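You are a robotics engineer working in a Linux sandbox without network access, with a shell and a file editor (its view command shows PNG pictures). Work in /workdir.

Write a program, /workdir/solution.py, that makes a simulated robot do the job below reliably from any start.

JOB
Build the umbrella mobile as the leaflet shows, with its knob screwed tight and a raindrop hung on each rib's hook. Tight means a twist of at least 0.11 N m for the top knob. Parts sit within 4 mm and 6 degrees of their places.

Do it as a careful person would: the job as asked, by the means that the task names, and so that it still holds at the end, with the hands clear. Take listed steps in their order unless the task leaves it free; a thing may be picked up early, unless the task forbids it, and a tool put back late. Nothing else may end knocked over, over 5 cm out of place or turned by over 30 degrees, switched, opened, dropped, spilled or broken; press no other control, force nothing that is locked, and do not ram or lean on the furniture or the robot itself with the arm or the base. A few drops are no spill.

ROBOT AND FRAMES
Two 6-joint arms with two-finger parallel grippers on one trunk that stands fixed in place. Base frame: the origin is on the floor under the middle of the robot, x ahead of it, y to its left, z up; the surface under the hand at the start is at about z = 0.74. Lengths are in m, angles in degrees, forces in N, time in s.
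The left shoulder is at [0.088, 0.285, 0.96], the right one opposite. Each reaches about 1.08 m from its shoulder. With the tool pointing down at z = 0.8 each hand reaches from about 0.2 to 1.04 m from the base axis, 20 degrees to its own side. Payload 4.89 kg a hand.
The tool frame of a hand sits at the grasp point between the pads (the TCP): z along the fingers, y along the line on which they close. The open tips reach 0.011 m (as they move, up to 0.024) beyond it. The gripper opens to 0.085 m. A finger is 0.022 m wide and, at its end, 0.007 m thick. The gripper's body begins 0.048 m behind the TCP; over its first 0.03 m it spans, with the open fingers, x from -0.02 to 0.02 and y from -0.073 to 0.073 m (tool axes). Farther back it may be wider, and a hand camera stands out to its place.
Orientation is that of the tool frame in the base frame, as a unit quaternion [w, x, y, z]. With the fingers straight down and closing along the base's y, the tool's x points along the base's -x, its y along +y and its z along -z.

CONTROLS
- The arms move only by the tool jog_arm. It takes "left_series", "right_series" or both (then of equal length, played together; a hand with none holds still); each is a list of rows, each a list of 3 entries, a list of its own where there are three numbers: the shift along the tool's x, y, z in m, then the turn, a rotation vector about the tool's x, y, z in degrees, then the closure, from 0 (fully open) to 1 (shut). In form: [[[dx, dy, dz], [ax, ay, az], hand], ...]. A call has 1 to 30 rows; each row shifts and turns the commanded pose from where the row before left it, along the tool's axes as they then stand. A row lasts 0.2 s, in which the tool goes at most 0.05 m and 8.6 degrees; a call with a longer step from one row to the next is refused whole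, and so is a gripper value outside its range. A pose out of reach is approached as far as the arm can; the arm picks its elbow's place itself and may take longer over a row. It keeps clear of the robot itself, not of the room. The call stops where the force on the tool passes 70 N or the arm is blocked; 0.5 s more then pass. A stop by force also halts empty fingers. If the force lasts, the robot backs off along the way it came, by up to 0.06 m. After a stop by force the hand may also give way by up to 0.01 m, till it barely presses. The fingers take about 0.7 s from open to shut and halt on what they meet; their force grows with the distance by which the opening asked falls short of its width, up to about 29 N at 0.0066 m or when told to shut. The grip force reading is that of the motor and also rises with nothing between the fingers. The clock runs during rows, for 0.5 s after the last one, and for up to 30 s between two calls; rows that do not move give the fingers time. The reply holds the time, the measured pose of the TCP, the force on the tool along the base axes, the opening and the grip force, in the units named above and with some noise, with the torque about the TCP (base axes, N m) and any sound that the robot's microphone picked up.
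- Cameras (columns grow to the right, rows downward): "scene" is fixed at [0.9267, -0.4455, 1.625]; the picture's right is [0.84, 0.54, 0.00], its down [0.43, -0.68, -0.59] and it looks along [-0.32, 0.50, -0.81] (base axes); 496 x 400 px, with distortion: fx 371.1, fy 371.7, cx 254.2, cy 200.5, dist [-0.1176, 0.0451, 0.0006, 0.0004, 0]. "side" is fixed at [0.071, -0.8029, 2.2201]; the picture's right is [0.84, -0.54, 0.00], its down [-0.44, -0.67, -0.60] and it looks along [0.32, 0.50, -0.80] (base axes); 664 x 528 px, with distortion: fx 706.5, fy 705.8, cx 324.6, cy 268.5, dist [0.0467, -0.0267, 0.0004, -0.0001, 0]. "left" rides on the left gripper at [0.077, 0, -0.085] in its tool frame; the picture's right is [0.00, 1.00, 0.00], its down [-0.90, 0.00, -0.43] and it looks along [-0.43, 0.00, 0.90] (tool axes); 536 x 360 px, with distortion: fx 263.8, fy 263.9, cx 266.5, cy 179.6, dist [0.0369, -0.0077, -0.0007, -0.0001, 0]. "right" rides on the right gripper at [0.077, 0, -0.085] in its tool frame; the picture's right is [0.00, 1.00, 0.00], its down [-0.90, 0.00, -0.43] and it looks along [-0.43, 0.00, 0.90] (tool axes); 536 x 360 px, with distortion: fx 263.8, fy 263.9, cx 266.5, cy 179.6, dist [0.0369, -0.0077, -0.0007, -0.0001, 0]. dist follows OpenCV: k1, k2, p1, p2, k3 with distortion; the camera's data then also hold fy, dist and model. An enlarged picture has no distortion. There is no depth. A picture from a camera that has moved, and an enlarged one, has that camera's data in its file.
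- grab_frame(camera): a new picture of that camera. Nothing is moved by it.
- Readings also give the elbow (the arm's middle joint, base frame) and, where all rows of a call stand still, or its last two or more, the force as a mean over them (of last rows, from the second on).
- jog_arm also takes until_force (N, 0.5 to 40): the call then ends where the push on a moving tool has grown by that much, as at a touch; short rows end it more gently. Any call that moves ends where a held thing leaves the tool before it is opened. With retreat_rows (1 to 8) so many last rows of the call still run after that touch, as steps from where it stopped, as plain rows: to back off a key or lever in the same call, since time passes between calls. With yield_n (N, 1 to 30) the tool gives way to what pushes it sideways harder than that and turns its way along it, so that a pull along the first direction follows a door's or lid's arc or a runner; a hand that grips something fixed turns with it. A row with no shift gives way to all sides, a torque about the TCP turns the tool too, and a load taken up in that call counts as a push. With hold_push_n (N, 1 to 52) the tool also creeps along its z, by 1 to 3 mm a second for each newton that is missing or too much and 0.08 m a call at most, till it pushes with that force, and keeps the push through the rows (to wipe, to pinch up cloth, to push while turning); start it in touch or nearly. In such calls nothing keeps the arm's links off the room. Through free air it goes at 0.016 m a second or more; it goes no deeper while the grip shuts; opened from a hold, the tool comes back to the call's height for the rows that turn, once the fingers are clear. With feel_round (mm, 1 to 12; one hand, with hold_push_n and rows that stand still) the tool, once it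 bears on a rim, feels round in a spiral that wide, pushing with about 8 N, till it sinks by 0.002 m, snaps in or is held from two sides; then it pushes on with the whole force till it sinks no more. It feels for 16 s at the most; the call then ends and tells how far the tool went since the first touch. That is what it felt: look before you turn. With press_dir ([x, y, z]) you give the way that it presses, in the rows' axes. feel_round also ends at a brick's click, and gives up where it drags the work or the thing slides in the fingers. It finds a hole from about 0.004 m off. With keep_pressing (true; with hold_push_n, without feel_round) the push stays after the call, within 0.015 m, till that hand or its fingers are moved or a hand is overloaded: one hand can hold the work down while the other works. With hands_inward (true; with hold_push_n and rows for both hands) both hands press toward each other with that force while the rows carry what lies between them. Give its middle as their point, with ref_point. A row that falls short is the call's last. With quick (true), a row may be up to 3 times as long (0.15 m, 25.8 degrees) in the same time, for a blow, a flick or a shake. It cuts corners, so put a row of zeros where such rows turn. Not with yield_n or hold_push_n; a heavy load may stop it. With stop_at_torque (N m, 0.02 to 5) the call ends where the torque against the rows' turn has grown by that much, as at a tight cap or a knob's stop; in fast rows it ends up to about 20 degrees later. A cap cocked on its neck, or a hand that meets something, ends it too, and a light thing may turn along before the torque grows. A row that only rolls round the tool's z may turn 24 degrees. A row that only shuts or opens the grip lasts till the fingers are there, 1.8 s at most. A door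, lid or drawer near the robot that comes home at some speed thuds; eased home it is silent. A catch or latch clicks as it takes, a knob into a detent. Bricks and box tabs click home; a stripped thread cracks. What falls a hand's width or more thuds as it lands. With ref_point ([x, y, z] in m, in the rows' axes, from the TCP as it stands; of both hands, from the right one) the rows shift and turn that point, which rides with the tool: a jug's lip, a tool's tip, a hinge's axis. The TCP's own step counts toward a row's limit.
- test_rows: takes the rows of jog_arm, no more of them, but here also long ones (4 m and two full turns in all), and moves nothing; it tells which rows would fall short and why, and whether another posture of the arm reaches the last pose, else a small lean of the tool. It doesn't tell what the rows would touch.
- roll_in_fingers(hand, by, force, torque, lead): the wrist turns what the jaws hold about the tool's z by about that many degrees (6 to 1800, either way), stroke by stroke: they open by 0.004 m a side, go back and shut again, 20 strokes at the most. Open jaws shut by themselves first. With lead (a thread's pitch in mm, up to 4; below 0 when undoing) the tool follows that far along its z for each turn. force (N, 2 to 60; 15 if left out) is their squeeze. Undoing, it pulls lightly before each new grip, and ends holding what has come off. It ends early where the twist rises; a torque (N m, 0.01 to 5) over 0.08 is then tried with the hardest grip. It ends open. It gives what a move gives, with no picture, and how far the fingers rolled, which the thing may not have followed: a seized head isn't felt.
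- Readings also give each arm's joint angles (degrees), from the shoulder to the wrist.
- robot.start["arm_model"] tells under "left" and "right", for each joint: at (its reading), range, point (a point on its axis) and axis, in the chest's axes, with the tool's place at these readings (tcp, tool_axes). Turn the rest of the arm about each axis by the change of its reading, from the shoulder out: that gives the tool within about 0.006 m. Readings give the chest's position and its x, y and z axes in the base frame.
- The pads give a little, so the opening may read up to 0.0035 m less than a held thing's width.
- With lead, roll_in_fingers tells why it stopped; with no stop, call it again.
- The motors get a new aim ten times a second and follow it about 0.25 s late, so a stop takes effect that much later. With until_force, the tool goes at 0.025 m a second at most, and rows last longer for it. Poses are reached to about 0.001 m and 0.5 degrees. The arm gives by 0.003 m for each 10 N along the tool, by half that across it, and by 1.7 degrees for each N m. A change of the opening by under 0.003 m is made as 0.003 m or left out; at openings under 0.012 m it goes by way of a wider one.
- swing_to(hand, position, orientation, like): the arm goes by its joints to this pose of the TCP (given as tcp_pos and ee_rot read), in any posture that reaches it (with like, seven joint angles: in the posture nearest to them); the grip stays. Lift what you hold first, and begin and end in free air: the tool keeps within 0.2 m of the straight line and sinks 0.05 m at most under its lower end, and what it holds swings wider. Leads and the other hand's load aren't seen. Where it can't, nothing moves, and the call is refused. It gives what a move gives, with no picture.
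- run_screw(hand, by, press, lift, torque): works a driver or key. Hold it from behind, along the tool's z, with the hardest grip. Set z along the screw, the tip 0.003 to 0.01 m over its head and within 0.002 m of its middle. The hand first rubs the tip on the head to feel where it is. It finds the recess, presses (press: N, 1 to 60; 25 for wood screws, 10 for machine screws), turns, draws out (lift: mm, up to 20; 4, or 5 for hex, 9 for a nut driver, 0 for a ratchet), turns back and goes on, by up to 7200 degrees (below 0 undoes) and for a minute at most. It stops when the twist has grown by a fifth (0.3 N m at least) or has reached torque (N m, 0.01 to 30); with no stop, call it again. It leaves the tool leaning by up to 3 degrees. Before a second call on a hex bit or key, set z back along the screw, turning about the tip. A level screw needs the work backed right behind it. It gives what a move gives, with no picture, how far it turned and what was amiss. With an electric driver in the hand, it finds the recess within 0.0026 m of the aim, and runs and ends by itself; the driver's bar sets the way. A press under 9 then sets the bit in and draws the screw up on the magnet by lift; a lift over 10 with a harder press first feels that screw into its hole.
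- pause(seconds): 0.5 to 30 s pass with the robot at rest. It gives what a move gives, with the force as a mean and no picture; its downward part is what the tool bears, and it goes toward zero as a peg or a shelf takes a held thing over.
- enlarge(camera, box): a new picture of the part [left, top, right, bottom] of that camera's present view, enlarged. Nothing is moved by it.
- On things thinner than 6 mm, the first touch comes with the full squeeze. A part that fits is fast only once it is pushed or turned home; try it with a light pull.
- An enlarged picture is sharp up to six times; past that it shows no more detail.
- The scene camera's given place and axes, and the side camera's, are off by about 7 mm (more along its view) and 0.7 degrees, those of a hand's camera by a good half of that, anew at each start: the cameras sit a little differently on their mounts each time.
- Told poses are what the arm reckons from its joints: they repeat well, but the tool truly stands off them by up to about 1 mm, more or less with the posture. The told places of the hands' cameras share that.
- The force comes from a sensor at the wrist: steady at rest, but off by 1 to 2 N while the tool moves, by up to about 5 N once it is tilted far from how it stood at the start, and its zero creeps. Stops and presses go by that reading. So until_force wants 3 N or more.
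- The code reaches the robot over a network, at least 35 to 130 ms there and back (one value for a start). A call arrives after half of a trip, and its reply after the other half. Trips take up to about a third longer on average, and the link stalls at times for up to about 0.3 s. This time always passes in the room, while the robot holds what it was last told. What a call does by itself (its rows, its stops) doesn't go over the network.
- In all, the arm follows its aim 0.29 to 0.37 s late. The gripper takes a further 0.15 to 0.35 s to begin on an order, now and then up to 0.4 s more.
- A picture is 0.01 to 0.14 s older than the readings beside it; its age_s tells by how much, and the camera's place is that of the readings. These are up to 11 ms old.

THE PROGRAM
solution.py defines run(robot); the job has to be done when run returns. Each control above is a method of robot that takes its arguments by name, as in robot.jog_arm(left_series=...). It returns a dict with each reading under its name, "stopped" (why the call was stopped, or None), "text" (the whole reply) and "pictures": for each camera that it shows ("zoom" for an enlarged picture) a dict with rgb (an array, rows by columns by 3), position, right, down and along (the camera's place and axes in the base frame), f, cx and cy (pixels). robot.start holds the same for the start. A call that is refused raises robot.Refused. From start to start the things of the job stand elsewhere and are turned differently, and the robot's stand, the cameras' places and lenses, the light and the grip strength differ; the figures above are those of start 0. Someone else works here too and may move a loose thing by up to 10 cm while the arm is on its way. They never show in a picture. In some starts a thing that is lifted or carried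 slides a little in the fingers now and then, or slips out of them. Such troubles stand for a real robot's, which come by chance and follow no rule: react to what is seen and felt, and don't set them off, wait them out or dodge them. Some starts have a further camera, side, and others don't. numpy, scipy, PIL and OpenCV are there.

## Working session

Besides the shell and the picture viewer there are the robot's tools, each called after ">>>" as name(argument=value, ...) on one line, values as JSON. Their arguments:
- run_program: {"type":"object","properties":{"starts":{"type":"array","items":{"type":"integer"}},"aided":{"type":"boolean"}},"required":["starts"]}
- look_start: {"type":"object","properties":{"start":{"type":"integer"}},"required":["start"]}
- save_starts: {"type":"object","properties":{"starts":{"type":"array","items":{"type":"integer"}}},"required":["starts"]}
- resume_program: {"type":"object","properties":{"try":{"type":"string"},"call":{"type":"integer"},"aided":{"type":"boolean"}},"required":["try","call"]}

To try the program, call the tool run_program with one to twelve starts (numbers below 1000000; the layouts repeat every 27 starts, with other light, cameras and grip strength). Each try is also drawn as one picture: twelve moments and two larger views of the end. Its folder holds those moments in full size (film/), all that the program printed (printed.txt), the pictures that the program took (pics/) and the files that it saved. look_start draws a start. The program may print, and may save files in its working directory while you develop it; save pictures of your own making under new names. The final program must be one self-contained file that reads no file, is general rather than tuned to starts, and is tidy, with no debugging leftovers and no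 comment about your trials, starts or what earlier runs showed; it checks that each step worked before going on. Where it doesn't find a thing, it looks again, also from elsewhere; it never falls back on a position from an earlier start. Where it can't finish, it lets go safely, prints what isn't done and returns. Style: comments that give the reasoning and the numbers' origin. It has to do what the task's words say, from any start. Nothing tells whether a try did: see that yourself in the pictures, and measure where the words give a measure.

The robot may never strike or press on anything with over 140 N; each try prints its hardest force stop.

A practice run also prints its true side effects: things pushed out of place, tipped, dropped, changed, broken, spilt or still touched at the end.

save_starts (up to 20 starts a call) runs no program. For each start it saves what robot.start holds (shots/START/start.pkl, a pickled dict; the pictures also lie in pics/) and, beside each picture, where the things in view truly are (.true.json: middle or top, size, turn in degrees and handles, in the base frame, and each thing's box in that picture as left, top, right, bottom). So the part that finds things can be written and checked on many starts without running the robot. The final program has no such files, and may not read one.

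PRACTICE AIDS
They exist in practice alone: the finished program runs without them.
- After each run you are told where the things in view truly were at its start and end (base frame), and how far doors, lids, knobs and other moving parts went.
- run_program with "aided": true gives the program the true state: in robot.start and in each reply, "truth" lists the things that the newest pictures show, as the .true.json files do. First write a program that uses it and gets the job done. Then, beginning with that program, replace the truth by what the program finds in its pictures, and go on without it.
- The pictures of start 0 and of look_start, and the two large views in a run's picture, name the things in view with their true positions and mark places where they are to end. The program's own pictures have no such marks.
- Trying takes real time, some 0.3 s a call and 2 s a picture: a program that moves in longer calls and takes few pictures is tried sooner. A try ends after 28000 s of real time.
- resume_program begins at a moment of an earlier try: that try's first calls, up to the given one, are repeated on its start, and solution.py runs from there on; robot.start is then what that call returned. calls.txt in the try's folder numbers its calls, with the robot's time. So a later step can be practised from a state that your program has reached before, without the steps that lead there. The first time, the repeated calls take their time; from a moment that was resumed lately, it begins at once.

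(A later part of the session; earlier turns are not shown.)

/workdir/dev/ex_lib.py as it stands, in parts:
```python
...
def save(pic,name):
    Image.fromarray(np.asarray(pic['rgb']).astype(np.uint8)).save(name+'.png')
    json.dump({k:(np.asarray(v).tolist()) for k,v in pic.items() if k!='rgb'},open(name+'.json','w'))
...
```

>>> run_program(starts=[1000,1002,1004,1006,1008,1010,1012,1014,1016,1018,1020,1022])

```text
start 1000: the program ran to its end; ended at 1199 s after 533 calls; force stops 0; side effects: none; picture: runs/039_start1000/film.png
truly, at the start (base frame, m): puddle base middle [0.747, -0.039, 0.758], turned 6.0 degrees; plywood duck middle [0.673, -0.347, 0.772], turned -87.0 degrees; plywood duck middle [0.719, -0.345, 0.772], turned -87.0 degrees; plywood splash middle [0.765, -0.342, 0.772], turned -87.0 degrees; plywood splash middle [0.811, -0.339, 0.772], turned -87.0 degrees; mobile mast middle [0.828, -0.204, 0.849], turned -87.0 degrees; slotted hub middle [0.681, -0.226, 0.772], turned -87.0 degrees; umbrella rib middle [0.541, 0.255, 0.782], turned -118.0 degrees; hanging raindrop middle [0.596, 0.356, 0.781], turned -118.0 degrees; umbrella rib middle [0.573, 0.238, 0.782], turned -118.0 degrees; hanging raindrop middle [0.627, 0.339, 0.781], turned -118.0 degrees; umbrella rib middle [0.604, 0.221, 0.782], turned -118.0 degrees; hanging raindrop middle [0.659, 0.322, 0.781], turned -118.0 degrees; umbrella rib middle [0.636, 0.204, 0.782], turned -118.0 degrees; hanging raindrop middle [0.691, 0.305, 0.781], turned -118.0 degrees; umbrella rib middle [0.668, 0.186, 0.782], turned -118.0 degrees
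truly, at the end (base frame, m): puddle base middle [0.578, -0.022, 0.758], turned 6.0 degrees; plywood duck middle [0.622, -0.063, 0.774], turned 6.0 degrees; plywood duck middle [0.529, -0.072, 0.774], turned 6.0 degrees; plywood splash middle [0.621, 0.013, 0.774], turned 6.0 degrees; plywood splash middle [0.517, 0.003, 0.774], turned -175.0 degrees; mobile mast middle [0.572, -0.026, 0.853], turned -54.0 degrees; slotted hub middle [0.573, -0.027, 0.89], turned -56.0 degrees; umbrella rib middle [0.634, -0.021, 0.904], turned 6.0 degrees; hanging raindrop middle [0.675, -0.017, 0.876], turned 95.0 degrees; umbrella rib middle [0.511, -0.031, 0.905], turned -176.0 degrees; hanging raindrop middle [0.47, -0.035, 0.877], turned 94.0 degrees; umbrella rib middle [0.599, 0.029, 0.905], turned 65.0 degrees; hanging raindrop middle [0.618, 0.067, 0.878], turned 155.0 degrees; umbrella rib middle [0.547, -0.083, 0.904], turned -114.0 degrees; hanging raindrop middle [0.53, -0.121, 0.876], turned 155.0 degrees; umbrella rib middle [0.538, 0.024, 0.905], turned 124.0 degrees
Trouble: the base was not where it had been.
The mobile is built and its knob is tight.

start 1002: the program ran to its end; ended at 1177 s after 535 calls; force stops 0; side effects: none; picture: runs/039_start1002/film.png
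truly, at the start (base frame, m): puddle base middle [0.454, 0.01, 0.758], turned -28.0 degrees; plywood duck middle [0.485, -0.328, 0.772], turned -100.0 degrees; plywood duck middle [0.53, -0.336, 0.772], turned -100.0 degrees; plywood splash middle [0.575, -0.343, 0.772], turned -100.0 degrees; plywood splash middle [0.621, -0.351, 0.772], turned -100.0 degrees; mobile mast middle [0.667, -0.223, 0.849], turned -100.0 degrees; slotted hub middle [0.519, -0.212, 0.772], turned -100.0 degrees; umbrella rib middle [0.521, 0.233, 0.782], turned -92.0 degrees; hanging raindrop middle [0.524, 0.348, 0.781], turned -92.0 degrees; umbrella rib middle [0.557, 0.232, 0.782], turned -92.0 degrees; hanging raindrop middle [0.56, 0.347, 0.781], turned -92.0 degrees; umbrella rib middle [0.592, 0.231, 0.782], turned -92.0 degrees; hanging raindrop middle [0.596, 0.346, 0.781], turned -92.0 degrees; umbrella rib middle [0.628, 0.23, 0.782], turned -92.0 degrees; hanging raindrop middle [0.632, 0.345, 0.781], turned -92.0 degrees; umbrella rib middle [0.664, 0.228, 0.782], turned -92.0 degrees
truly, at the end (base frame, m): puddle base middle [0.405, -0.005, 0.758], turned -28.0 degrees; plywood duck middle [0.419, -0.064, 0.774], turned -28.0 degrees; plywood duck middle [0.337, -0.02, 0.774], turned -28.0 degrees; plywood splash middle [0.46, 0.001, 0.774], turned 152.0 degrees; plywood splash middle [0.368, 0.05, 0.774], turned 152.0 degrees; mobile mast middle [0.398, -0.005, 0.853], turned -28.0 degrees; slotted hub middle [0.398, -0.005, 0.89], turned -29.0 degrees; umbrella rib middle [0.453, -0.035, 0.904], turned -29.0 degrees; hanging raindrop middle [0.49, -0.054, 0.875], turned 62.0 degrees; umbrella rib middle [0.344, 0.025, 0.905], turned 151.0 degrees; hanging raindrop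 middle [0.308, 0.046, 0.878], turned 62.0 degrees; umbrella rib middle [0.452, 0.027, 0.904], turned 31.0 degrees; hanging raindrop middle [0.487, 0.049, 0.876], turned 122.0 degrees; umbrella rib middle [0.346, -0.037, 0.905], turned -149.0 degrees; hanging raindrop middle [0.309, -0.058, 0.878], turned 122.0 degrees; umbrella rib middle [0.397, 0.057, 0.905], turned 92.0 degrees
Trouble: the base was not where it had been.
The mobile is built and its knob is tight.

start 1004: the program ran to its end; ended at 1227 s after 556 calls; force stops 0; side effects: none; picture: runs/039_start1004/film.png
truly, at the start (base frame, m): puddle base middle [0.566, -0.037, 0.758], turned 10.0 degrees; plywood duck middle [0.676, -0.32, 0.772], turned -108.0 degrees; plywood duck middle [0.72, -0.334, 0.772], turned -108.0 degrees; plywood splash middle [0.764, -0.348, 0.772], turned -108.0 degrees; plywood splash middle [0.808, -0.362, 0.772], turned -108.0 degrees; mobile mast middle [0.871, -0.241, 0.849], turned -108.0 degrees; slotted hub middle [0.726, -0.21, 0.772], turned -108.0 degrees; umbrella rib middle [0.553, 0.224, 0.782], turned -85.0 degrees; hanging raindrop middle [0.543, 0.339, 0.781], turned -85.0 degrees; umbrella rib middle [0.589, 0.227, 0.782], turned -85.0 degrees; hanging raindrop middle [0.579, 0.342, 0.781], turned -85.0 degrees; umbrella rib middle [0.625, 0.231, 0.782], turned -85.0 degrees; hanging raindrop middle [0.615, 0.345, 0.781], turned -85.0 degrees; umbrella rib middle [0.661, 0.234, 0.782], turned -85.0 degrees; hanging raindrop middle [0.651, 0.348, 0.781], turned -85.0 degrees; umbrella rib middle [0.697, 0.237, 0.782], turned -85.0 degrees
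truly, at the end (base frame, m): puddle base middle [0.566, -0.037, 0.758], turned 10.0 degrees; plywood duck middle [0.614, -0.075, 0.774], turned 10.0 degrees; plywood duck middle [0.522, -0.092, 0.774], turned 10.0 degrees; plywood splash middle [0.606, 0.001, 0.774], turned -170.0 degrees; plywood splash middle [0.504, -0.018, 0.774], turned -169.0 degrees; mobile mast middle [0.561, -0.042, 0.853], turned -50.0 degrees; slotted hub middle [0.561, -0.042, 0.89], turned -49.0 degrees; umbrella rib middle [0.622, -0.031, 0.904], turned 11.0 degrees; hanging raindrop middle [0.666, -0.021, 0.876], turned 101.0 degrees; umbrella rib middle [0.5, -0.054, 0.906], turned -169.0 degrees; hanging raindrop middle [0.46, -0.061, 0.878], turned 101.0 degrees; umbrella rib middle [0.581, 0.016, 0.905], turned 71.0 degrees; hanging raindrop middle [0.596, 0.058, 0.878], turned 161.0 degrees; umbrella rib middle [0.541, -0.101, 0.904], turned -109.0 degrees; hanging raindrop middle [0.527, -0.14, 0.876], turned 160.0 degrees; umbrella rib middle [0.521, 0.004, 0.906], turned 131.0 degrees
Trouble: the drop 2 does not show in its place.
The mobile is built and its knob is tight.

start 1006: the program ran to its end; ended at 1133 s after 513 calls; force stops 0; side effects: none; picture: runs/039_start1006/film.png
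truly, at the start (base frame, m): puddle base middle [0.735, -0.023, 0.758], turned 178.0 degrees; plywood duck middle [0.634, -0.336, 0.772], turned -76.0 degrees; plywood duck middle [0.678, -0.325, 0.772], turned -76.0 degrees; plywood splash middle [0.723, -0.313, 0.772], turned -76.0 degrees; plywood splash middle [0.768, -0.302, 0.772], turned -76.0 degrees; mobile mast middle [0.759, -0.166, 0.849], turned -76.0 degrees; slotted hub middle [0.618, -0.215, 0.772], turned -76.0 degrees; umbrella rib middle [0.569, 0.276, 0.782], turned -117.0 degrees; hanging raindrop middle [0.621, 0.378, 0.781], turned -117.0 degrees; umbrella rib middle [0.601, 0.259, 0.782], turned -117.0 degrees; hanging raindrop middle [0.653, 0.362, 0.781], turned -117.0 degrees; umbrella rib middle [0.633, 0.243, 0.782], turned -117.0 degrees; hanging raindrop middle [0.685, 0.346, 0.781], turned -117.0 degrees; umbrella rib middle [0.666, 0.227, 0.782], turned -117.0 degrees; hanging raindrop middle [0.717, 0.33, 0.781], turned -117.0 degrees; umbrella rib middle [0.698, 0.211, 0.782], turned -117.0 degrees
truly, at the end (base frame, m): puddle base middle [0.672, -0.005, 0.758], turned 178.0 degrees; plywood duck middle [0.633, 0.041, 0.774], turned 178.0 degrees; plywood duck middle [0.727, 0.039, 0.774], turned 178.0 degrees; plywood splash middle [0.625, -0.034, 0.774], turned -2.0 degrees; plywood splash middle [0.729, -0.037, 0.774], turned 179.0 degrees; mobile mast middle [0.678, -0.002, 0.853], turned -62.0 degrees; slotted hub middle [0.678, -0.002, 0.89], turned -62.0 degrees; umbrella rib middle [0.615, 0.0, 0.904], turned 178.0 degrees; hanging raindrop middle [0.574, 0.001, 0.876], turned 88.0 degrees; umbrella rib middle [0.739, -0.004, 0.905], turned -1.0 degrees; hanging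 raindrop middle [0.781, -0.005, 0.878], turned 89.0 degrees; umbrella rib middle [0.645, -0.055, 0.904], turned -121.0 degrees; hanging raindrop middle [0.624, -0.091, 0.875], turned 148.0 degrees; umbrella rib middle [0.71, 0.051, 0.905], turned 58.0 degrees; hanging raindrop middle [0.732, 0.087, 0.878], turned 148.0 degrees; umbrella rib middle [0.707, -0.057, 0.904], turned -61.0 degrees
The mobile is built and its knob is tight.

start 1008: the program ran to its end; ended at 1154 s after 517 calls; force stops 0; side effects: none; picture: runs/039_start1008/film.png
truly, at the start (base frame, m): puddle base middle [0.668, 0.008, 0.758], turned 168.0 degrees; plywood duck middle [0.651, -0.32, 0.772], turned -85.0 degrees; plywood duck middle [0.697, -0.315, 0.772], turned -85.0 degrees; plywood splash middle [0.743, -0.311, 0.772], turned -85.0 degrees; plywood splash middle [0.789, -0.306, 0.772], turned -85.0 degrees; mobile mast middle [0.8, -0.17, 0.849], turned -85.0 degrees; slotted hub middle [0.654, -0.198, 0.772], turned -85.0 degrees; umbrella rib middle [0.528, 0.214, 0.782], turned -71.0 degrees; hanging raindrop middle [0.491, 0.323, 0.781], turned -71.0 degrees; umbrella rib middle [0.562, 0.226, 0.782], turned -71.0 degrees; hanging raindrop middle [0.525, 0.335, 0.781], turned -71.0 degrees; umbrella rib middle [0.596, 0.238, 0.782], turned -71.0 degrees; hanging raindrop middle [0.559, 0.347, 0.781], turned -71.0 degrees; umbrella rib middle [0.63, 0.25, 0.782], turned -71.0 degrees; hanging raindrop middle [0.593, 0.358, 0.781], turned -71.0 degrees; umbrella rib middle [0.664, 0.261, 0.782], turned -71.0 degrees
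truly, at the end (base frame, m): puddle base middle [0.668, 0.008, 0.758], turned 168.0 degrees; plywood duck middle [0.639, 0.062, 0.774], turned 168.0 degrees; plywood duck middle [0.73, 0.042, 0.774], turned 168.0 degrees; plywood splash middle [0.617, -0.011, 0.774], turned -12.0 degrees; plywood splash middle [0.719, -0.033, 0.774], turned 168.0 degrees; mobile mast middle [0.675, 0.011, 0.853], turned -71.0 degrees; slotted hub middle [0.675, 0.011, 0.89], turned -72.0 degrees; umbrella rib middle [0.614, 0.024, 0.904], turned 168.0 degrees; hanging raindrop middle [0.573, 0.033, 0.876], turned -102.0 degrees; umbrella rib middle [0.735, -0.002, 0.905], turned -12.0 degrees; hanging raindrop middle [0.776, -0.01, 0.878], turned -102.0 degrees; umbrella rib middle [0.633, -0.035, 0.904], turned -132.0 degrees; hanging raindrop middle [0.605, -0.065, 0.875], turned -42.0 degrees; umbrella rib middle [0.716, 0.057, 0.905], turned 48.0 degrees; hanging raindrop middle [0.744, 0.089, 0.878], turned -42.0 degrees; umbrella rib middle [0.694, -0.048, 0.904], turned -71.0 degrees
The mobile is built and its knob is tight.

start 1010: the program ran to its end; ended at 1142 s after 505 calls; force stops 0; side effects: none; picture: runs/039_start1010/film.png
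truly, at the start (base frame, m): puddle base middle [0.617, -0.001, 0.758], turned 115.0 degrees; plywood duck middle [0.672, -0.37, 0.772], turned -76.0 degrees; plywood duck middle [0.717, -0.359, 0.772], turned -76.0 degrees; plywood splash middle [0.761, -0.348, 0.772], turned -76.0 degrees; plywood splash middle [0.806, -0.337, 0.772], turned -76.0 degrees; mobile mast middle [0.798, -0.201, 0.849], turned -76.0 degrees; slotted hub middle [0.657, -0.25, 0.772], turned -76.0 degrees; umbrella rib middle [0.574, 0.228, 0.782], turned -91.0 degrees; hanging raindrop middle [0.576, 0.343, 0.781], turned -91.0 degrees; umbrella rib middle [0.61, 0.227, 0.782], turned -91.0 degrees; hanging raindrop middle [0.612, 0.342, 0.781], turned -91.0 degrees; umbrella rib middle [0.646, 0.227, 0.782], turned -91.0 degrees; hanging raindrop middle [0.648, 0.342, 0.781], turned -91.0 degrees; umbrella rib middle [0.682, 0.226, 0.782], turned -91.0 degrees; hanging raindrop middle [0.684, 0.341, 0.781], turned -91.0 degrees; umbrella rib middle [0.718, 0.225, 0.782], turned -91.0 degrees
truly, at the end (base frame, m): puddle base middle [0.617, -0.001, 0.758], turned 115.0 degrees; plywood duck middle [0.641, 0.055, 0.774], turned 115.0 degrees; plywood duck middle [0.681, -0.03, 0.774], turned 116.0 degrees; plywood splash middle [0.57, 0.027, 0.774], turned 115.0 degrees; plywood splash middle [0.615, -0.067, 0.774], turned 115.0 degrees; mobile mast middle [0.623, -0.006, 0.853], turned -64.0 degrees; slotted hub middle [0.624, -0.006, 0.89], turned -65.0 degrees; umbrella rib middle [0.597, 0.05, 0.905], turned 115.0 degrees; hanging raindrop middle [0.58, 0.089, 0.878], turned -155.0 degrees; umbrella rib middle [0.651, -0.062, 0.904], turned -64.0 degrees; hanging raindrop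 middle [0.668, -0.098, 0.876], turned -154.0 degrees; umbrella rib middle [0.562, 0.0, 0.905], turned 175.0 degrees; hanging raindrop middle [0.52, 0.003, 0.878], turned 85.0 degrees; umbrella rib middle [0.686, -0.011, 0.904], turned -5.0 degrees; hanging raindrop middle [0.727, -0.014, 0.875], turned 85.0 degrees; umbrella rib middle [0.588, -0.056, 0.905], turned -125.0 degrees
The mobile is built and its knob is tight.

start 1012: the program ran to its end; ended at 1283 s after 583 calls; force stops 0; side effects: none; picture: runs/039_start1012/film.png
truly, at the start (base frame, m): puddle base middle [0.699, -0.019, 0.758], turned -87.0 degrees; plywood duck middle [0.771, -0.363, 0.772], turned -75.0 degrees; plywood duck middle [0.816, -0.351, 0.772], turned -75.0 degrees; plywood splash middle [0.86, -0.339, 0.772], turned -75.0 degrees; plywood splash middle [0.904, -0.327, 0.772], turned -75.0 degrees; mobile mast middle [0.893, -0.191, 0.849], turned -75.0 degrees; slotted hub middle [0.754, -0.243, 0.772], turned -75.0 degrees; umbrella rib middle [0.794, 0.218, 0.782], turned -73.0 degrees; hanging raindrop middle [0.759, 0.327, 0.781], turned -73.0 degrees; umbrella rib middle [0.828, 0.228, 0.782], turned -73.0 degrees; hanging raindrop middle [0.794, 0.338, 0.781], turned -73.0 degrees; umbrella rib middle [0.862, 0.239, 0.782], turned -73.0 degrees; hanging raindrop middle [0.828, 0.349, 0.781], turned -73.0 degrees; umbrella rib middle [0.897, 0.25, 0.782], turned -73.0 degrees; hanging raindrop middle [0.862, 0.359, 0.781], turned -73.0 degrees; umbrella rib middle [0.931, 0.26, 0.782], turned -73.0 degrees
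truly, at the end (base frame, m): puddle base middle [0.678, -0.001, 0.758], turned -88.0 degrees; plywood duck middle [0.634, -0.043, 0.774], turned -88.0 degrees; plywood duck middle [0.63, 0.051, 0.774], turned -88.0 degrees; plywood splash middle [0.71, -0.045, 0.774], turned 92.0 degrees; plywood splash middle [0.706, 0.059, 0.774], turned -88.0 degrees; mobile mast middle [0.674, 0.005, 0.853], turned -89.0 degrees; slotted hub middle [0.674, 0.005, 0.89], turned -88.0 degrees; umbrella rib middle [0.676, -0.058, 0.904], turned -88.0 degrees; hanging raindrop middle [0.677, -0.098, 0.876], turned 2.0 degrees; umbrella rib middle [0.672, 0.066, 0.905], turned 92.0 degrees; hanging raindrop middle [0.669, 0.108, 0.878], turned 2.0 degrees; umbrella rib middle [0.729, -0.025, 0.904], turned -28.0 degrees; hanging raindrop middle [0.765, -0.044, 0.875], turned 62.0 degrees; umbrella rib middle [0.619, 0.033, 0.905], turned 152.0 degrees; hanging raindrop middle [0.583, 0.054, 0.878], turned 62.0 degrees; umbrella rib middle [0.727, 0.038, 0.905], turned 32.0 degrees
Trouble: the base was not where it had been.
The mobile is built and its knob is tight.

start 1014: the program ran to its end; ended at 1430 s after 622 calls; force stops 0; side effects: none; picture: runs/039_start1014/film.png
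truly, at the start (base frame, m): puddle base middle [0.679, -0.004, 0.758], turned -155.0 degrees; plywood duck middle [0.507, -0.373, 0.772], turned -71.0 degrees; plywood duck middle [0.55, -0.358, 0.772], turned -71.0 degrees; plywood splash middle [0.594, -0.343, 0.772], turned -71.0 degrees; plywood splash middle [0.637, -0.329, 0.772], turned -71.0 degrees; mobile mast middle [0.617, -0.194, 0.849], turned -71.0 degrees; slotted hub middle [0.482, -0.254, 0.772], turned -71.0 degrees; umbrella rib middle [0.559, 0.234, 0.782], turned -90.0 degrees; hanging raindrop middle [0.56, 0.349, 0.781], turned -91.0 degrees; umbrella rib middle [0.595, 0.233, 0.782], turned -90.0 degrees; hanging raindrop middle [0.596, 0.348, 0.781], turned -91.0 degrees; umbrella rib middle [0.631, 0.233, 0.782], turned -91.0 degrees; hanging raindrop middle [0.632, 0.348, 0.781], turned -91.0 degrees; umbrella rib middle [0.667, 0.233, 0.782], turned -91.0 degrees; hanging raindrop middle [0.668, 0.348, 0.781], turned -91.0 degrees; umbrella rib middle [0.703, 0.232, 0.782], turned -91.0 degrees
truly, at the end (base frame, m): puddle base middle [0.679, -0.004, 0.758], turned -155.0 degrees; plywood duck middle [0.623, 0.02, 0.774], turned -155.0 degrees; plywood duck middle [0.708, 0.061, 0.774], turned -155.0 degrees; plywood splash middle [0.651, -0.051, 0.774], turned 25.0 degrees; plywood splash middle [0.744, -0.006, 0.774], turned -155.0 degrees; mobile mast middle [0.683, 0.002, 0.853], turned -95.0 degrees; slotted hub middle [0.683, 0.002, 0.89], turned -95.0 degrees; umbrella rib middle [0.627, -0.024, 0.905], turned -155.0 degrees; hanging raindrop middle [0.586, -0.044, 0.877], turned 115.0 degrees; umbrella rib middle [0.739, 0.029, 0.905], turned 26.0 degrees; hanging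 raindrop middle [0.781, 0.049, 0.876], turned 116.0 degrees; umbrella rib middle [0.678, -0.06, 0.904], turned -95.0 degrees; hanging raindrop middle [0.673, -0.103, 0.876], turned 175.0 degrees; umbrella rib middle [0.688, 0.063, 0.905], turned 85.0 degrees; hanging raindrop middle [0.693, 0.107, 0.877], turned 175.0 degrees; umbrella rib middle [0.734, -0.034, 0.904], turned -35.0 degrees
Trouble: the splash 2 has slipped out of the fingers.
Trouble: the fingers missed the splash 2.
Trouble: the drop 6 has slipped out of the fingers.
The mobile is built and its knob is tight.

start 1016: the program ran to its end; ended at 1310 s after 572 calls; force stops 0; side effects: none; picture: runs/039_start1016/film.png
truly, at the start (base frame, m): puddle base middle [0.682, 0.109, 0.758], turned 146.0 degrees; plywood duck middle [0.568, -0.278, 0.772], turned -79.0 degrees; plywood duck middle [0.613, -0.269, 0.772], turned -79.0 degrees; plywood splash middle [0.658, -0.259, 0.772], turned -79.0 degrees; plywood splash middle [0.703, -0.25, 0.772], turned -79.0 degrees; mobile mast middle [0.7, -0.114, 0.849], turned -79.0 degrees; slotted hub middle [0.558, -0.157, 0.772], turned -79.0 degrees; umbrella rib middle [0.503, 0.359, 0.782], turned -94.0 degrees; hanging raindrop middle [0.511, 0.474, 0.781], turned -94.0 degrees; umbrella rib middle [0.539, 0.357, 0.782], turned -94.0 degrees; hanging raindrop middle [0.547, 0.471, 0.781], turned -94.0 degrees; umbrella rib middle [0.575, 0.354, 0.782], turned -94.0 degrees; hanging raindrop middle [0.583, 0.469, 0.781], turned -94.0 degrees; umbrella rib middle [0.611, 0.352, 0.782], turned -94.0 degrees; hanging raindrop middle [0.619, 0.466, 0.781], turned -94.0 degrees; umbrella rib middle [0.647, 0.349, 0.782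], turned -94.0 degrees
truly, at the end (base frame, m): puddle base middle [0.619, 0.061, 0.758], turned 145.0 degrees; plywood duck middle [0.612, 0.121, 0.774], turned 145.0 degrees; plywood duck middle [0.69, 0.068, 0.774], turned 145.0 degrees; plywood splash middle [0.565, 0.062, 0.774], turned -34.0 degrees; plywood splash middle [0.65, 0.003, 0.774], turned 145.0 degrees; mobile mast middle [0.627, 0.06, 0.853], turned -34.0 degrees; slotted hub middle [0.627, 0.06, 0.89], turned -36.0 degrees; umbrella rib middle [0.576, 0.096, 0.905], turned 144.0 degrees; hanging raindrop middle [0.542, 0.12, 0.877], turned -126.0 degrees; umbrella rib middle [0.677, 0.024, 0.904], turned -35.0 degrees; hanging raindrop middle [0.712, 0.0, 0.876], turned -126.0 degrees; umbrella rib middle [0.57, 0.034, 0.904], turned -155.0 degrees; hanging raindrop middle [0.533, 0.016, 0.876], turned 114.0 degrees; umbrella rib middle [0.683, 0.086, 0.905], turned 25.0 degrees; hanging raindrop middle [0.721, 0.104, 0.878], turned 115.0 degrees; umbrella rib middle [0.621, -0.002, 0.904], turned -96.0 degrees
Trouble: the splash 1 has slipped out of the fingers.
The mobile is built and its knob is tight.

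start 1018: the program ran to its end; ended at 1175 s after 528 calls; force stops 0; side effects: none; picture: runs/039_start1018/film.png
truly, at the start (base frame, m): puddle base middle [0.499, -0.02, 0.758], turned 85.0 degrees; plywood duck middle [0.694, -0.236, 0.772], turned -79.0 degrees; plywood duck middle [0.739, -0.227, 0.772], turned -79.0 degrees; plywood splash middle [0.784, -0.217, 0.772], turned -79.0 degrees; plywood splash middle [0.829, -0.208, 0.772], turned -79.0 degrees; mobile mast middle [0.826, -0.072, 0.849], turned -79.0 degrees; slotted hub middle [0.684, -0.115, 0.772], turned -79.0 degrees; umbrella rib middle [0.58, 0.185, 0.782], turned -72.0 degrees; hanging raindrop middle [0.544, 0.294, 0.781], turned -72.0 degrees; umbrella rib middle [0.614, 0.196, 0.782], turned -72.0 degrees; hanging raindrop middle [0.578, 0.305, 0.781], turned -72.0 degrees; umbrella rib middle [0.648, 0.207, 0.782], turned -72.0 degrees; hanging raindrop middle [0.613, 0.316, 0.781], turned -72.0 degrees; umbrella rib middle [0.682, 0.218, 0.782], turned -72.0 degrees; hanging raindrop middle [0.647, 0.327, 0.781], turned -72.0 degrees; umbrella rib middle [0.717, 0.229, 0.782], turned -72.0 degrees
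truly, at the end (base frame, m): puddle base middle [0.499, -0.02, 0.758], turned 85.0 degrees; plywood duck middle [0.548, 0.016, 0.774], turned 85.0 degrees; plywood duck middle [0.54, -0.077, 0.774], turned 85.0 degrees; plywood splash middle [0.472, 0.029, 0.774], turned 85.0 degrees; plywood splash middle [0.464, -0.075, 0.774], turned -95.0 degrees; mobile mast middle [0.502, -0.026, 0.853], turned -35.0 degrees; slotted hub middle [0.502, -0.027, 0.89], turned -35.0 degrees; umbrella rib middle [0.507, 0.035, 0.905], turned 85.0 degrees; hanging raindrop middle [0.512, 0.079, 0.878], turned -4.0 degrees; umbrella rib middle [0.498, -0.089, 0.904], turned -93.0 degrees; hanging raindrop middle [0.496, -0.13, 0.875], turned -4.0 degrees; umbrella rib middle [0.451, 0.008, 0.905], turned 146.0 degrees; hanging raindrop middle [0.417, 0.032, 0.878], turned 56.0 degrees; umbrella rib middle [0.553, -0.062, 0.904], turned -35.0 degrees; hanging raindrop middle [0.587, -0.086, 0.875], turned 56.0 degrees; umbrella rib middle [0.446, -0.053, 0.905], turned -155.0 degrees
The mobile is built and its knob is tight.

start 1020: the program ran to its end; ended at 1134 s after 498 calls; force stops 0; side effects: none; picture: runs/039_start1020/film.png
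truly, at the start (base frame, m): puddle base middle [0.672, -0.014, 0.758], turned 16.0 degrees; plywood duck middle [0.652, -0.337, 0.772], turned -82.0 degrees; plywood duck middle [0.698, -0.331, 0.772], turned -82.0 degrees; plywood splash middle [0.743, -0.324, 0.772], turned -82.0 degrees; plywood splash middle [0.789, -0.317, 0.772], turned -82.0 degrees; mobile mast middle [0.794, -0.181, 0.849], turned -82.0 degrees; slotted hub middle [0.649, -0.216, 0.772], turned -82.0 degrees; umbrella rib middle [0.545, 0.246, 0.782], turned -95.0 degrees; hanging raindrop middle [0.556, 0.361, 0.781], turned -95.0 degrees; umbrella rib middle [0.581, 0.243, 0.782], turned -95.0 degrees; hanging raindrop middle [0.591, 0.357, 0.781], turned -95.0 degrees; umbrella rib middle [0.616, 0.24, 0.782], turned -95.0 degrees; hanging raindrop middle [0.627, 0.354, 0.781], turned -95.0 degrees; umbrella rib middle [0.652, 0.236, 0.782], turned -95.0 degrees; hanging raindrop middle [0.663, 0.351, 0.781], turned -95.0 degrees; umbrella rib middle [0.688, 0.233, 0.782], turned -95.0 degrees
truly, at the end (base frame, m): puddle base middle [0.672, -0.014, 0.758], turned 16.0 degrees; plywood duck middle [0.723, -0.048, 0.774], turned 16.0 degrees; plywood duck middle [0.632, -0.073, 0.774], turned 15.0 degrees; plywood splash middle [0.707, 0.027, 0.774], turned 16.0 degrees; plywood splash middle [0.607, -0.001, 0.774], turned -164.0 degrees; mobile mast middle [0.667, -0.02, 0.853], turned -44.0 degrees; slotted hub middle [0.666, -0.02, 0.89], turned -44.0 degrees; umbrella rib middle [0.726, -0.003, 0.905], turned 16.0 degrees; hanging raindrop middle [0.766, 0.009, 0.877], turned 106.0 degrees; umbrella rib middle [0.606, -0.037, 0.904], turned -164.0 degrees; hanging raindrop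 middle [0.567, -0.048, 0.876], turned 105.0 degrees; umbrella rib middle [0.682, 0.04, 0.905], turned 76.0 degrees; hanging raindrop middle [0.691, 0.081, 0.877], turned 166.0 degrees; umbrella rib middle [0.651, -0.08, 0.904], turned -104.0 degrees; hanging raindrop middle [0.64, -0.12, 0.876], turned 166.0 degrees; umbrella rib middle [0.622, 0.023, 0.905], turned 135.0 degrees
The mobile is built and its knob is tight.

start 1022: the program ran to its end; ended at 1218 s after 538 calls; force stops 0; side effects: none; picture: runs/039_start1022/film.png
truly, at the start (base frame, m): puddle base middle [0.511, 0.004, 0.758], turned -162.0 degrees; plywood duck middle [0.704, -0.263, 0.772], turned -96.0 degrees; plywood duck middle [0.75, -0.268, 0.772], turned -96.0 degrees; plywood splash middle [0.796, -0.273, 0.772], turned -96.0 degrees; plywood splash middle [0.841, -0.278, 0.772], turned -96.0 degrees; mobile mast middle [0.88, -0.147, 0.849], turned -96.0 degrees; slotted hub middle [0.731, -0.145, 0.772], turned -96.0 degrees; umbrella rib middle [0.546, 0.267, 0.782], turned -109.0 degrees; hanging raindrop middle [0.584, 0.376, 0.781], turned -109.0 degrees; umbrella rib middle [0.58, 0.255, 0.782], turned -109.0 degrees; hanging raindrop middle [0.618, 0.364, 0.781], turned -109.0 degrees; umbrella rib middle [0.614, 0.244, 0.782], turned -109.0 degrees; hanging raindrop middle [0.652, 0.352, 0.781], turned -109.0 degrees; umbrella rib middle [0.648, 0.232, 0.782], turned -109.0 degrees; hanging raindrop middle [0.686, 0.341, 0.781], turned -109.0 degrees; umbrella rib middle [0.682, 0.22, 0.782], turned -109.0 degrees
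truly, at the end (base frame, m): puddle base middle [0.511, 0.004, 0.758], turned -162.0 degrees; plywood duck middle [0.459, 0.035, 0.774], turned -162.0 degrees; plywood duck middle [0.548, 0.064, 0.774], turned -162.0 degrees; plywood splash middle [0.477, -0.039, 0.774], turned -162.0 degrees; plywood splash middle [0.576, -0.007, 0.774], turned -162.0 degrees; mobile mast middle [0.516, 0.009, 0.853], turned -42.0 degrees; slotted hub middle [0.517, 0.009, 0.89], turned -42.0 degrees; umbrella rib middle [0.458, -0.01, 0.905], turned -162.0 degrees; hanging raindrop middle [0.418, -0.022, 0.877], turned 107.0 degrees; umbrella rib middle [0.576, 0.028, 0.904], turned 18.0 degrees; hanging raindrop middle [0.615, 0.04, 0.876], turned 107.0 degrees; umbrella rib middle [0.504, -0.052, 0.904], turned -102.0 degrees; hanging raindrop middle [0.494, -0.093, 0.876], turned 166.0 degrees; umbrella rib middle [0.53, 0.07, 0.905], turned 78.0 degrees; hanging raindrop middle [0.538, 0.11, 0.877], turned 167.0 degrees; umbrella rib middle [0.563, -0.033, 0.904], turned -42.0 degrees
Trouble: the drop 4 has slipped out of the fingers.
The mobile is built and its knob is tight.
```

```bash
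cd /workdir && ls runs/039_start1000 runs/039_start1000/film && python3 -c "
from PIL import Image
print(Image.open('runs/039_start1000/film.png').size)"; cat runs/039_start1000/printed.txt; tail -5 runs/039_start1000/calls.txt; ls runs/039_start1000/pics | tail -12
```

```text
runs/039_start1000:
calls.txt
film
film.png
pics
printed.txt
solution.py

runs/039_start1000/film:
00_0s.png
01_37s.png
02_78s.png
03_123s.png
04_179s.png
05_256s.png
06_394s.png
07_545s.png
08_709s.png
09_880s.png
10_1037s.png
11_1199s.png
(1280, 1000)
Trouble: the base was not where it had been.
The mobile is built and its knob is tight.
529 1190.5 s enlarge
530 1190.8 s enlarge
531 1190.8 s enlarge
532 1195.0 s jog_arm
533 1199.1 s jog_arm
581_zoom.json
581_zoom.png
583_zoom.json
583_zoom.png
585_zoom.json
585_zoom.png
586_zoom.json
586_zoom.png
587_zoom.json
587_zoom.png
588_zoom.json
588_zoom.png
```

View /workdir/runs/039_start1014/film.png

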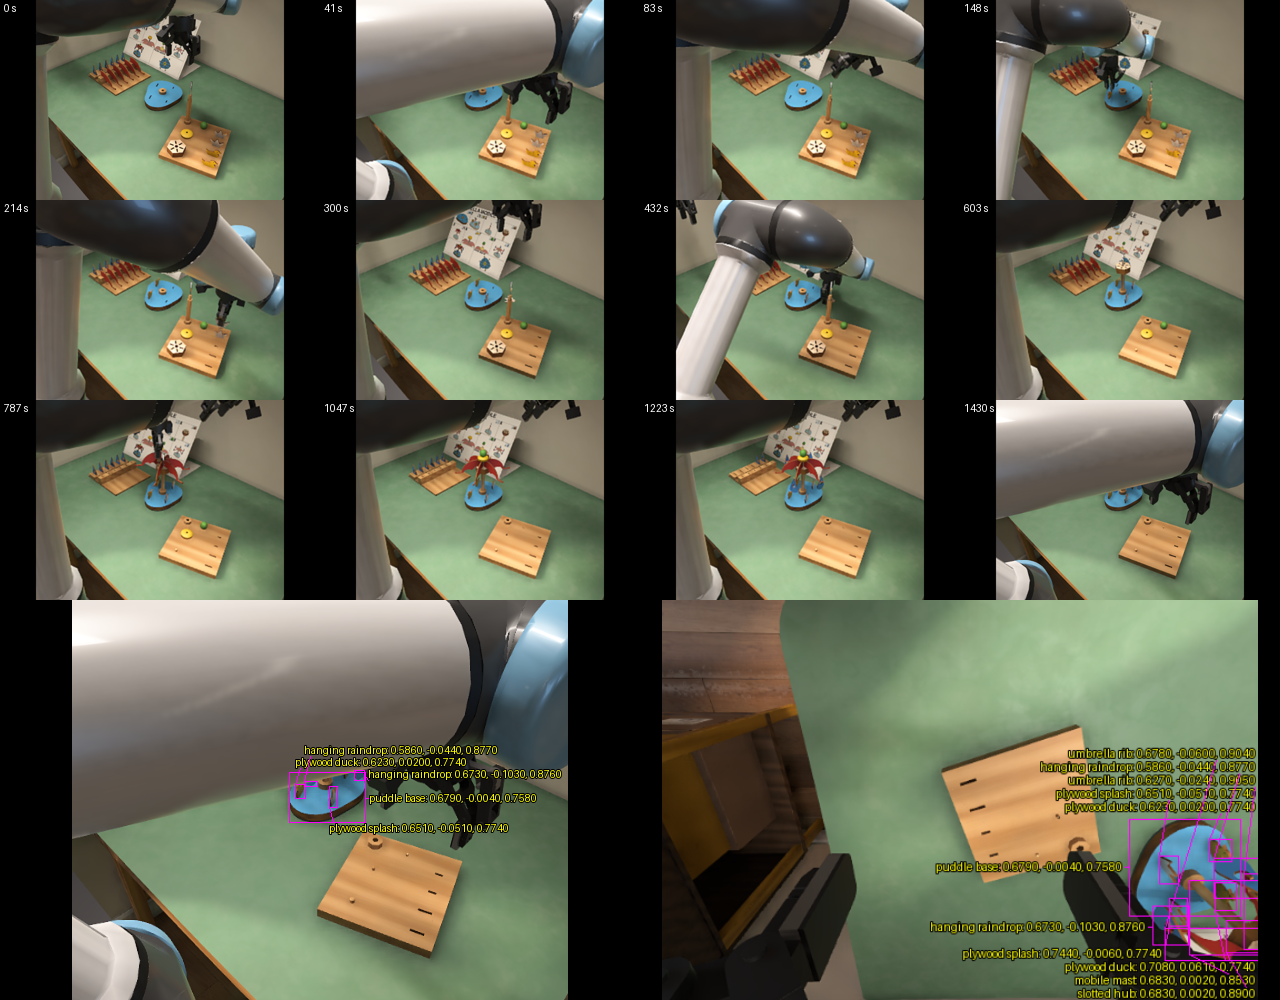

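```bash
cd /workdir && ls runs/039_start1014/pics | grep png | tail -30 | tr '\n' ' '; cat > dev/ends.py <<'EOF'
import sys, glob, os
from PIL import Image, ImageDraw
run = sys.argv[1]; starts = sys.argv[2:]
rows = []
for s in starts:
    d = f'runs/{run}_start{s}'
    pics = sorted(glob.glob(d + '/pics/*.png'))
    hand = [p for p in pics if p.endswith(('_left.png', '_right.png'))]
    zoom = [p for p in pics if p.endswith('_zoom.png')]
    rows.append((s, hand[-2:] + zoom[-10:][:6]))
W, H = 250, 180
im = Image.new('RGB', (W * 8, H * len(rows)))
dr = ImageDraw.Draw(im)
for r, (s, ps) in enumerate(rows):
    for c, p in enumerate(ps):
        a = Image.open(p).convert('RGB'); a.thumbnail((W, H)); im.paste(a, (c * W, r * H))
        dr.text((c * W + 2, r * H + 2), f'{s} {os.path.basename(p)}', fill='yellow')
im.save('v/a.png')
EOF
python3 dev/ends.py 039 1000 1002 1004 1006 1008 1010
```

```text
581_zoom.png 584_zoom.png 587_zoom.png 596_zoom.png 599_zoom.png 609_zoom.png 611_zoom.png 621_zoom.png 623_zoom.png 626_zoom.png 629_zoom.png 631_zoom.png 634_zoom.png 636_zoom.png 638_zoom.png 641_zoom.png 651_zoom.png 654_zoom.png 662_zoom.png 665_zoom.png 666_zoom.png 667_zoom.png 668_zoom.png 670_zoom.png 672_zoom.png 673_zoom.png 675_zoom.png 676_zoom.png 677_zoom.png 678_zoom.png 
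```

View /workdir/v/a.png

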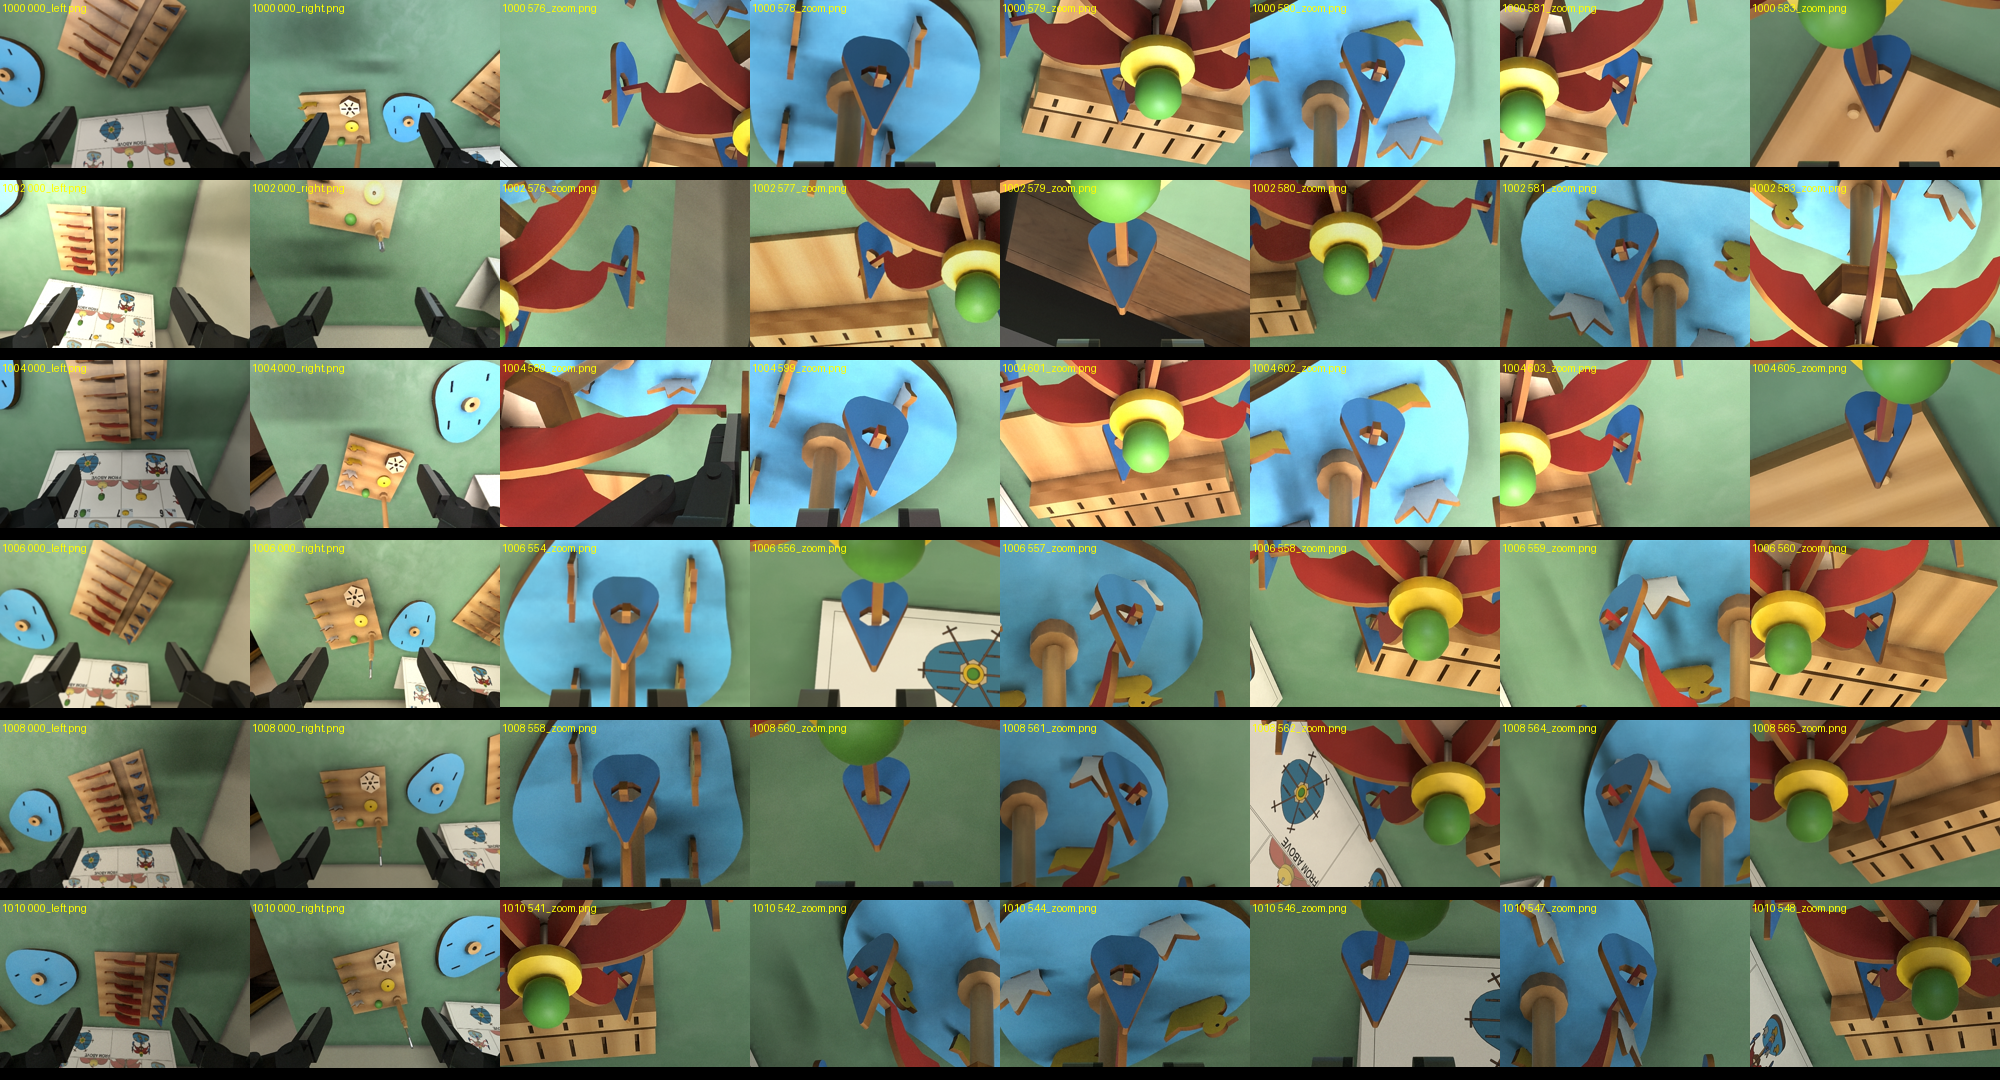

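```bash
cd /workdir && sed -i 's/hand\[-2:\] + zoom\[-10:\]\[:6\]/zoom[-11:][:8]/' dev/ends.py && python3 dev/ends.py 039 1012 1014 1016 1018 1020 1022
```

```text
(no output)
```

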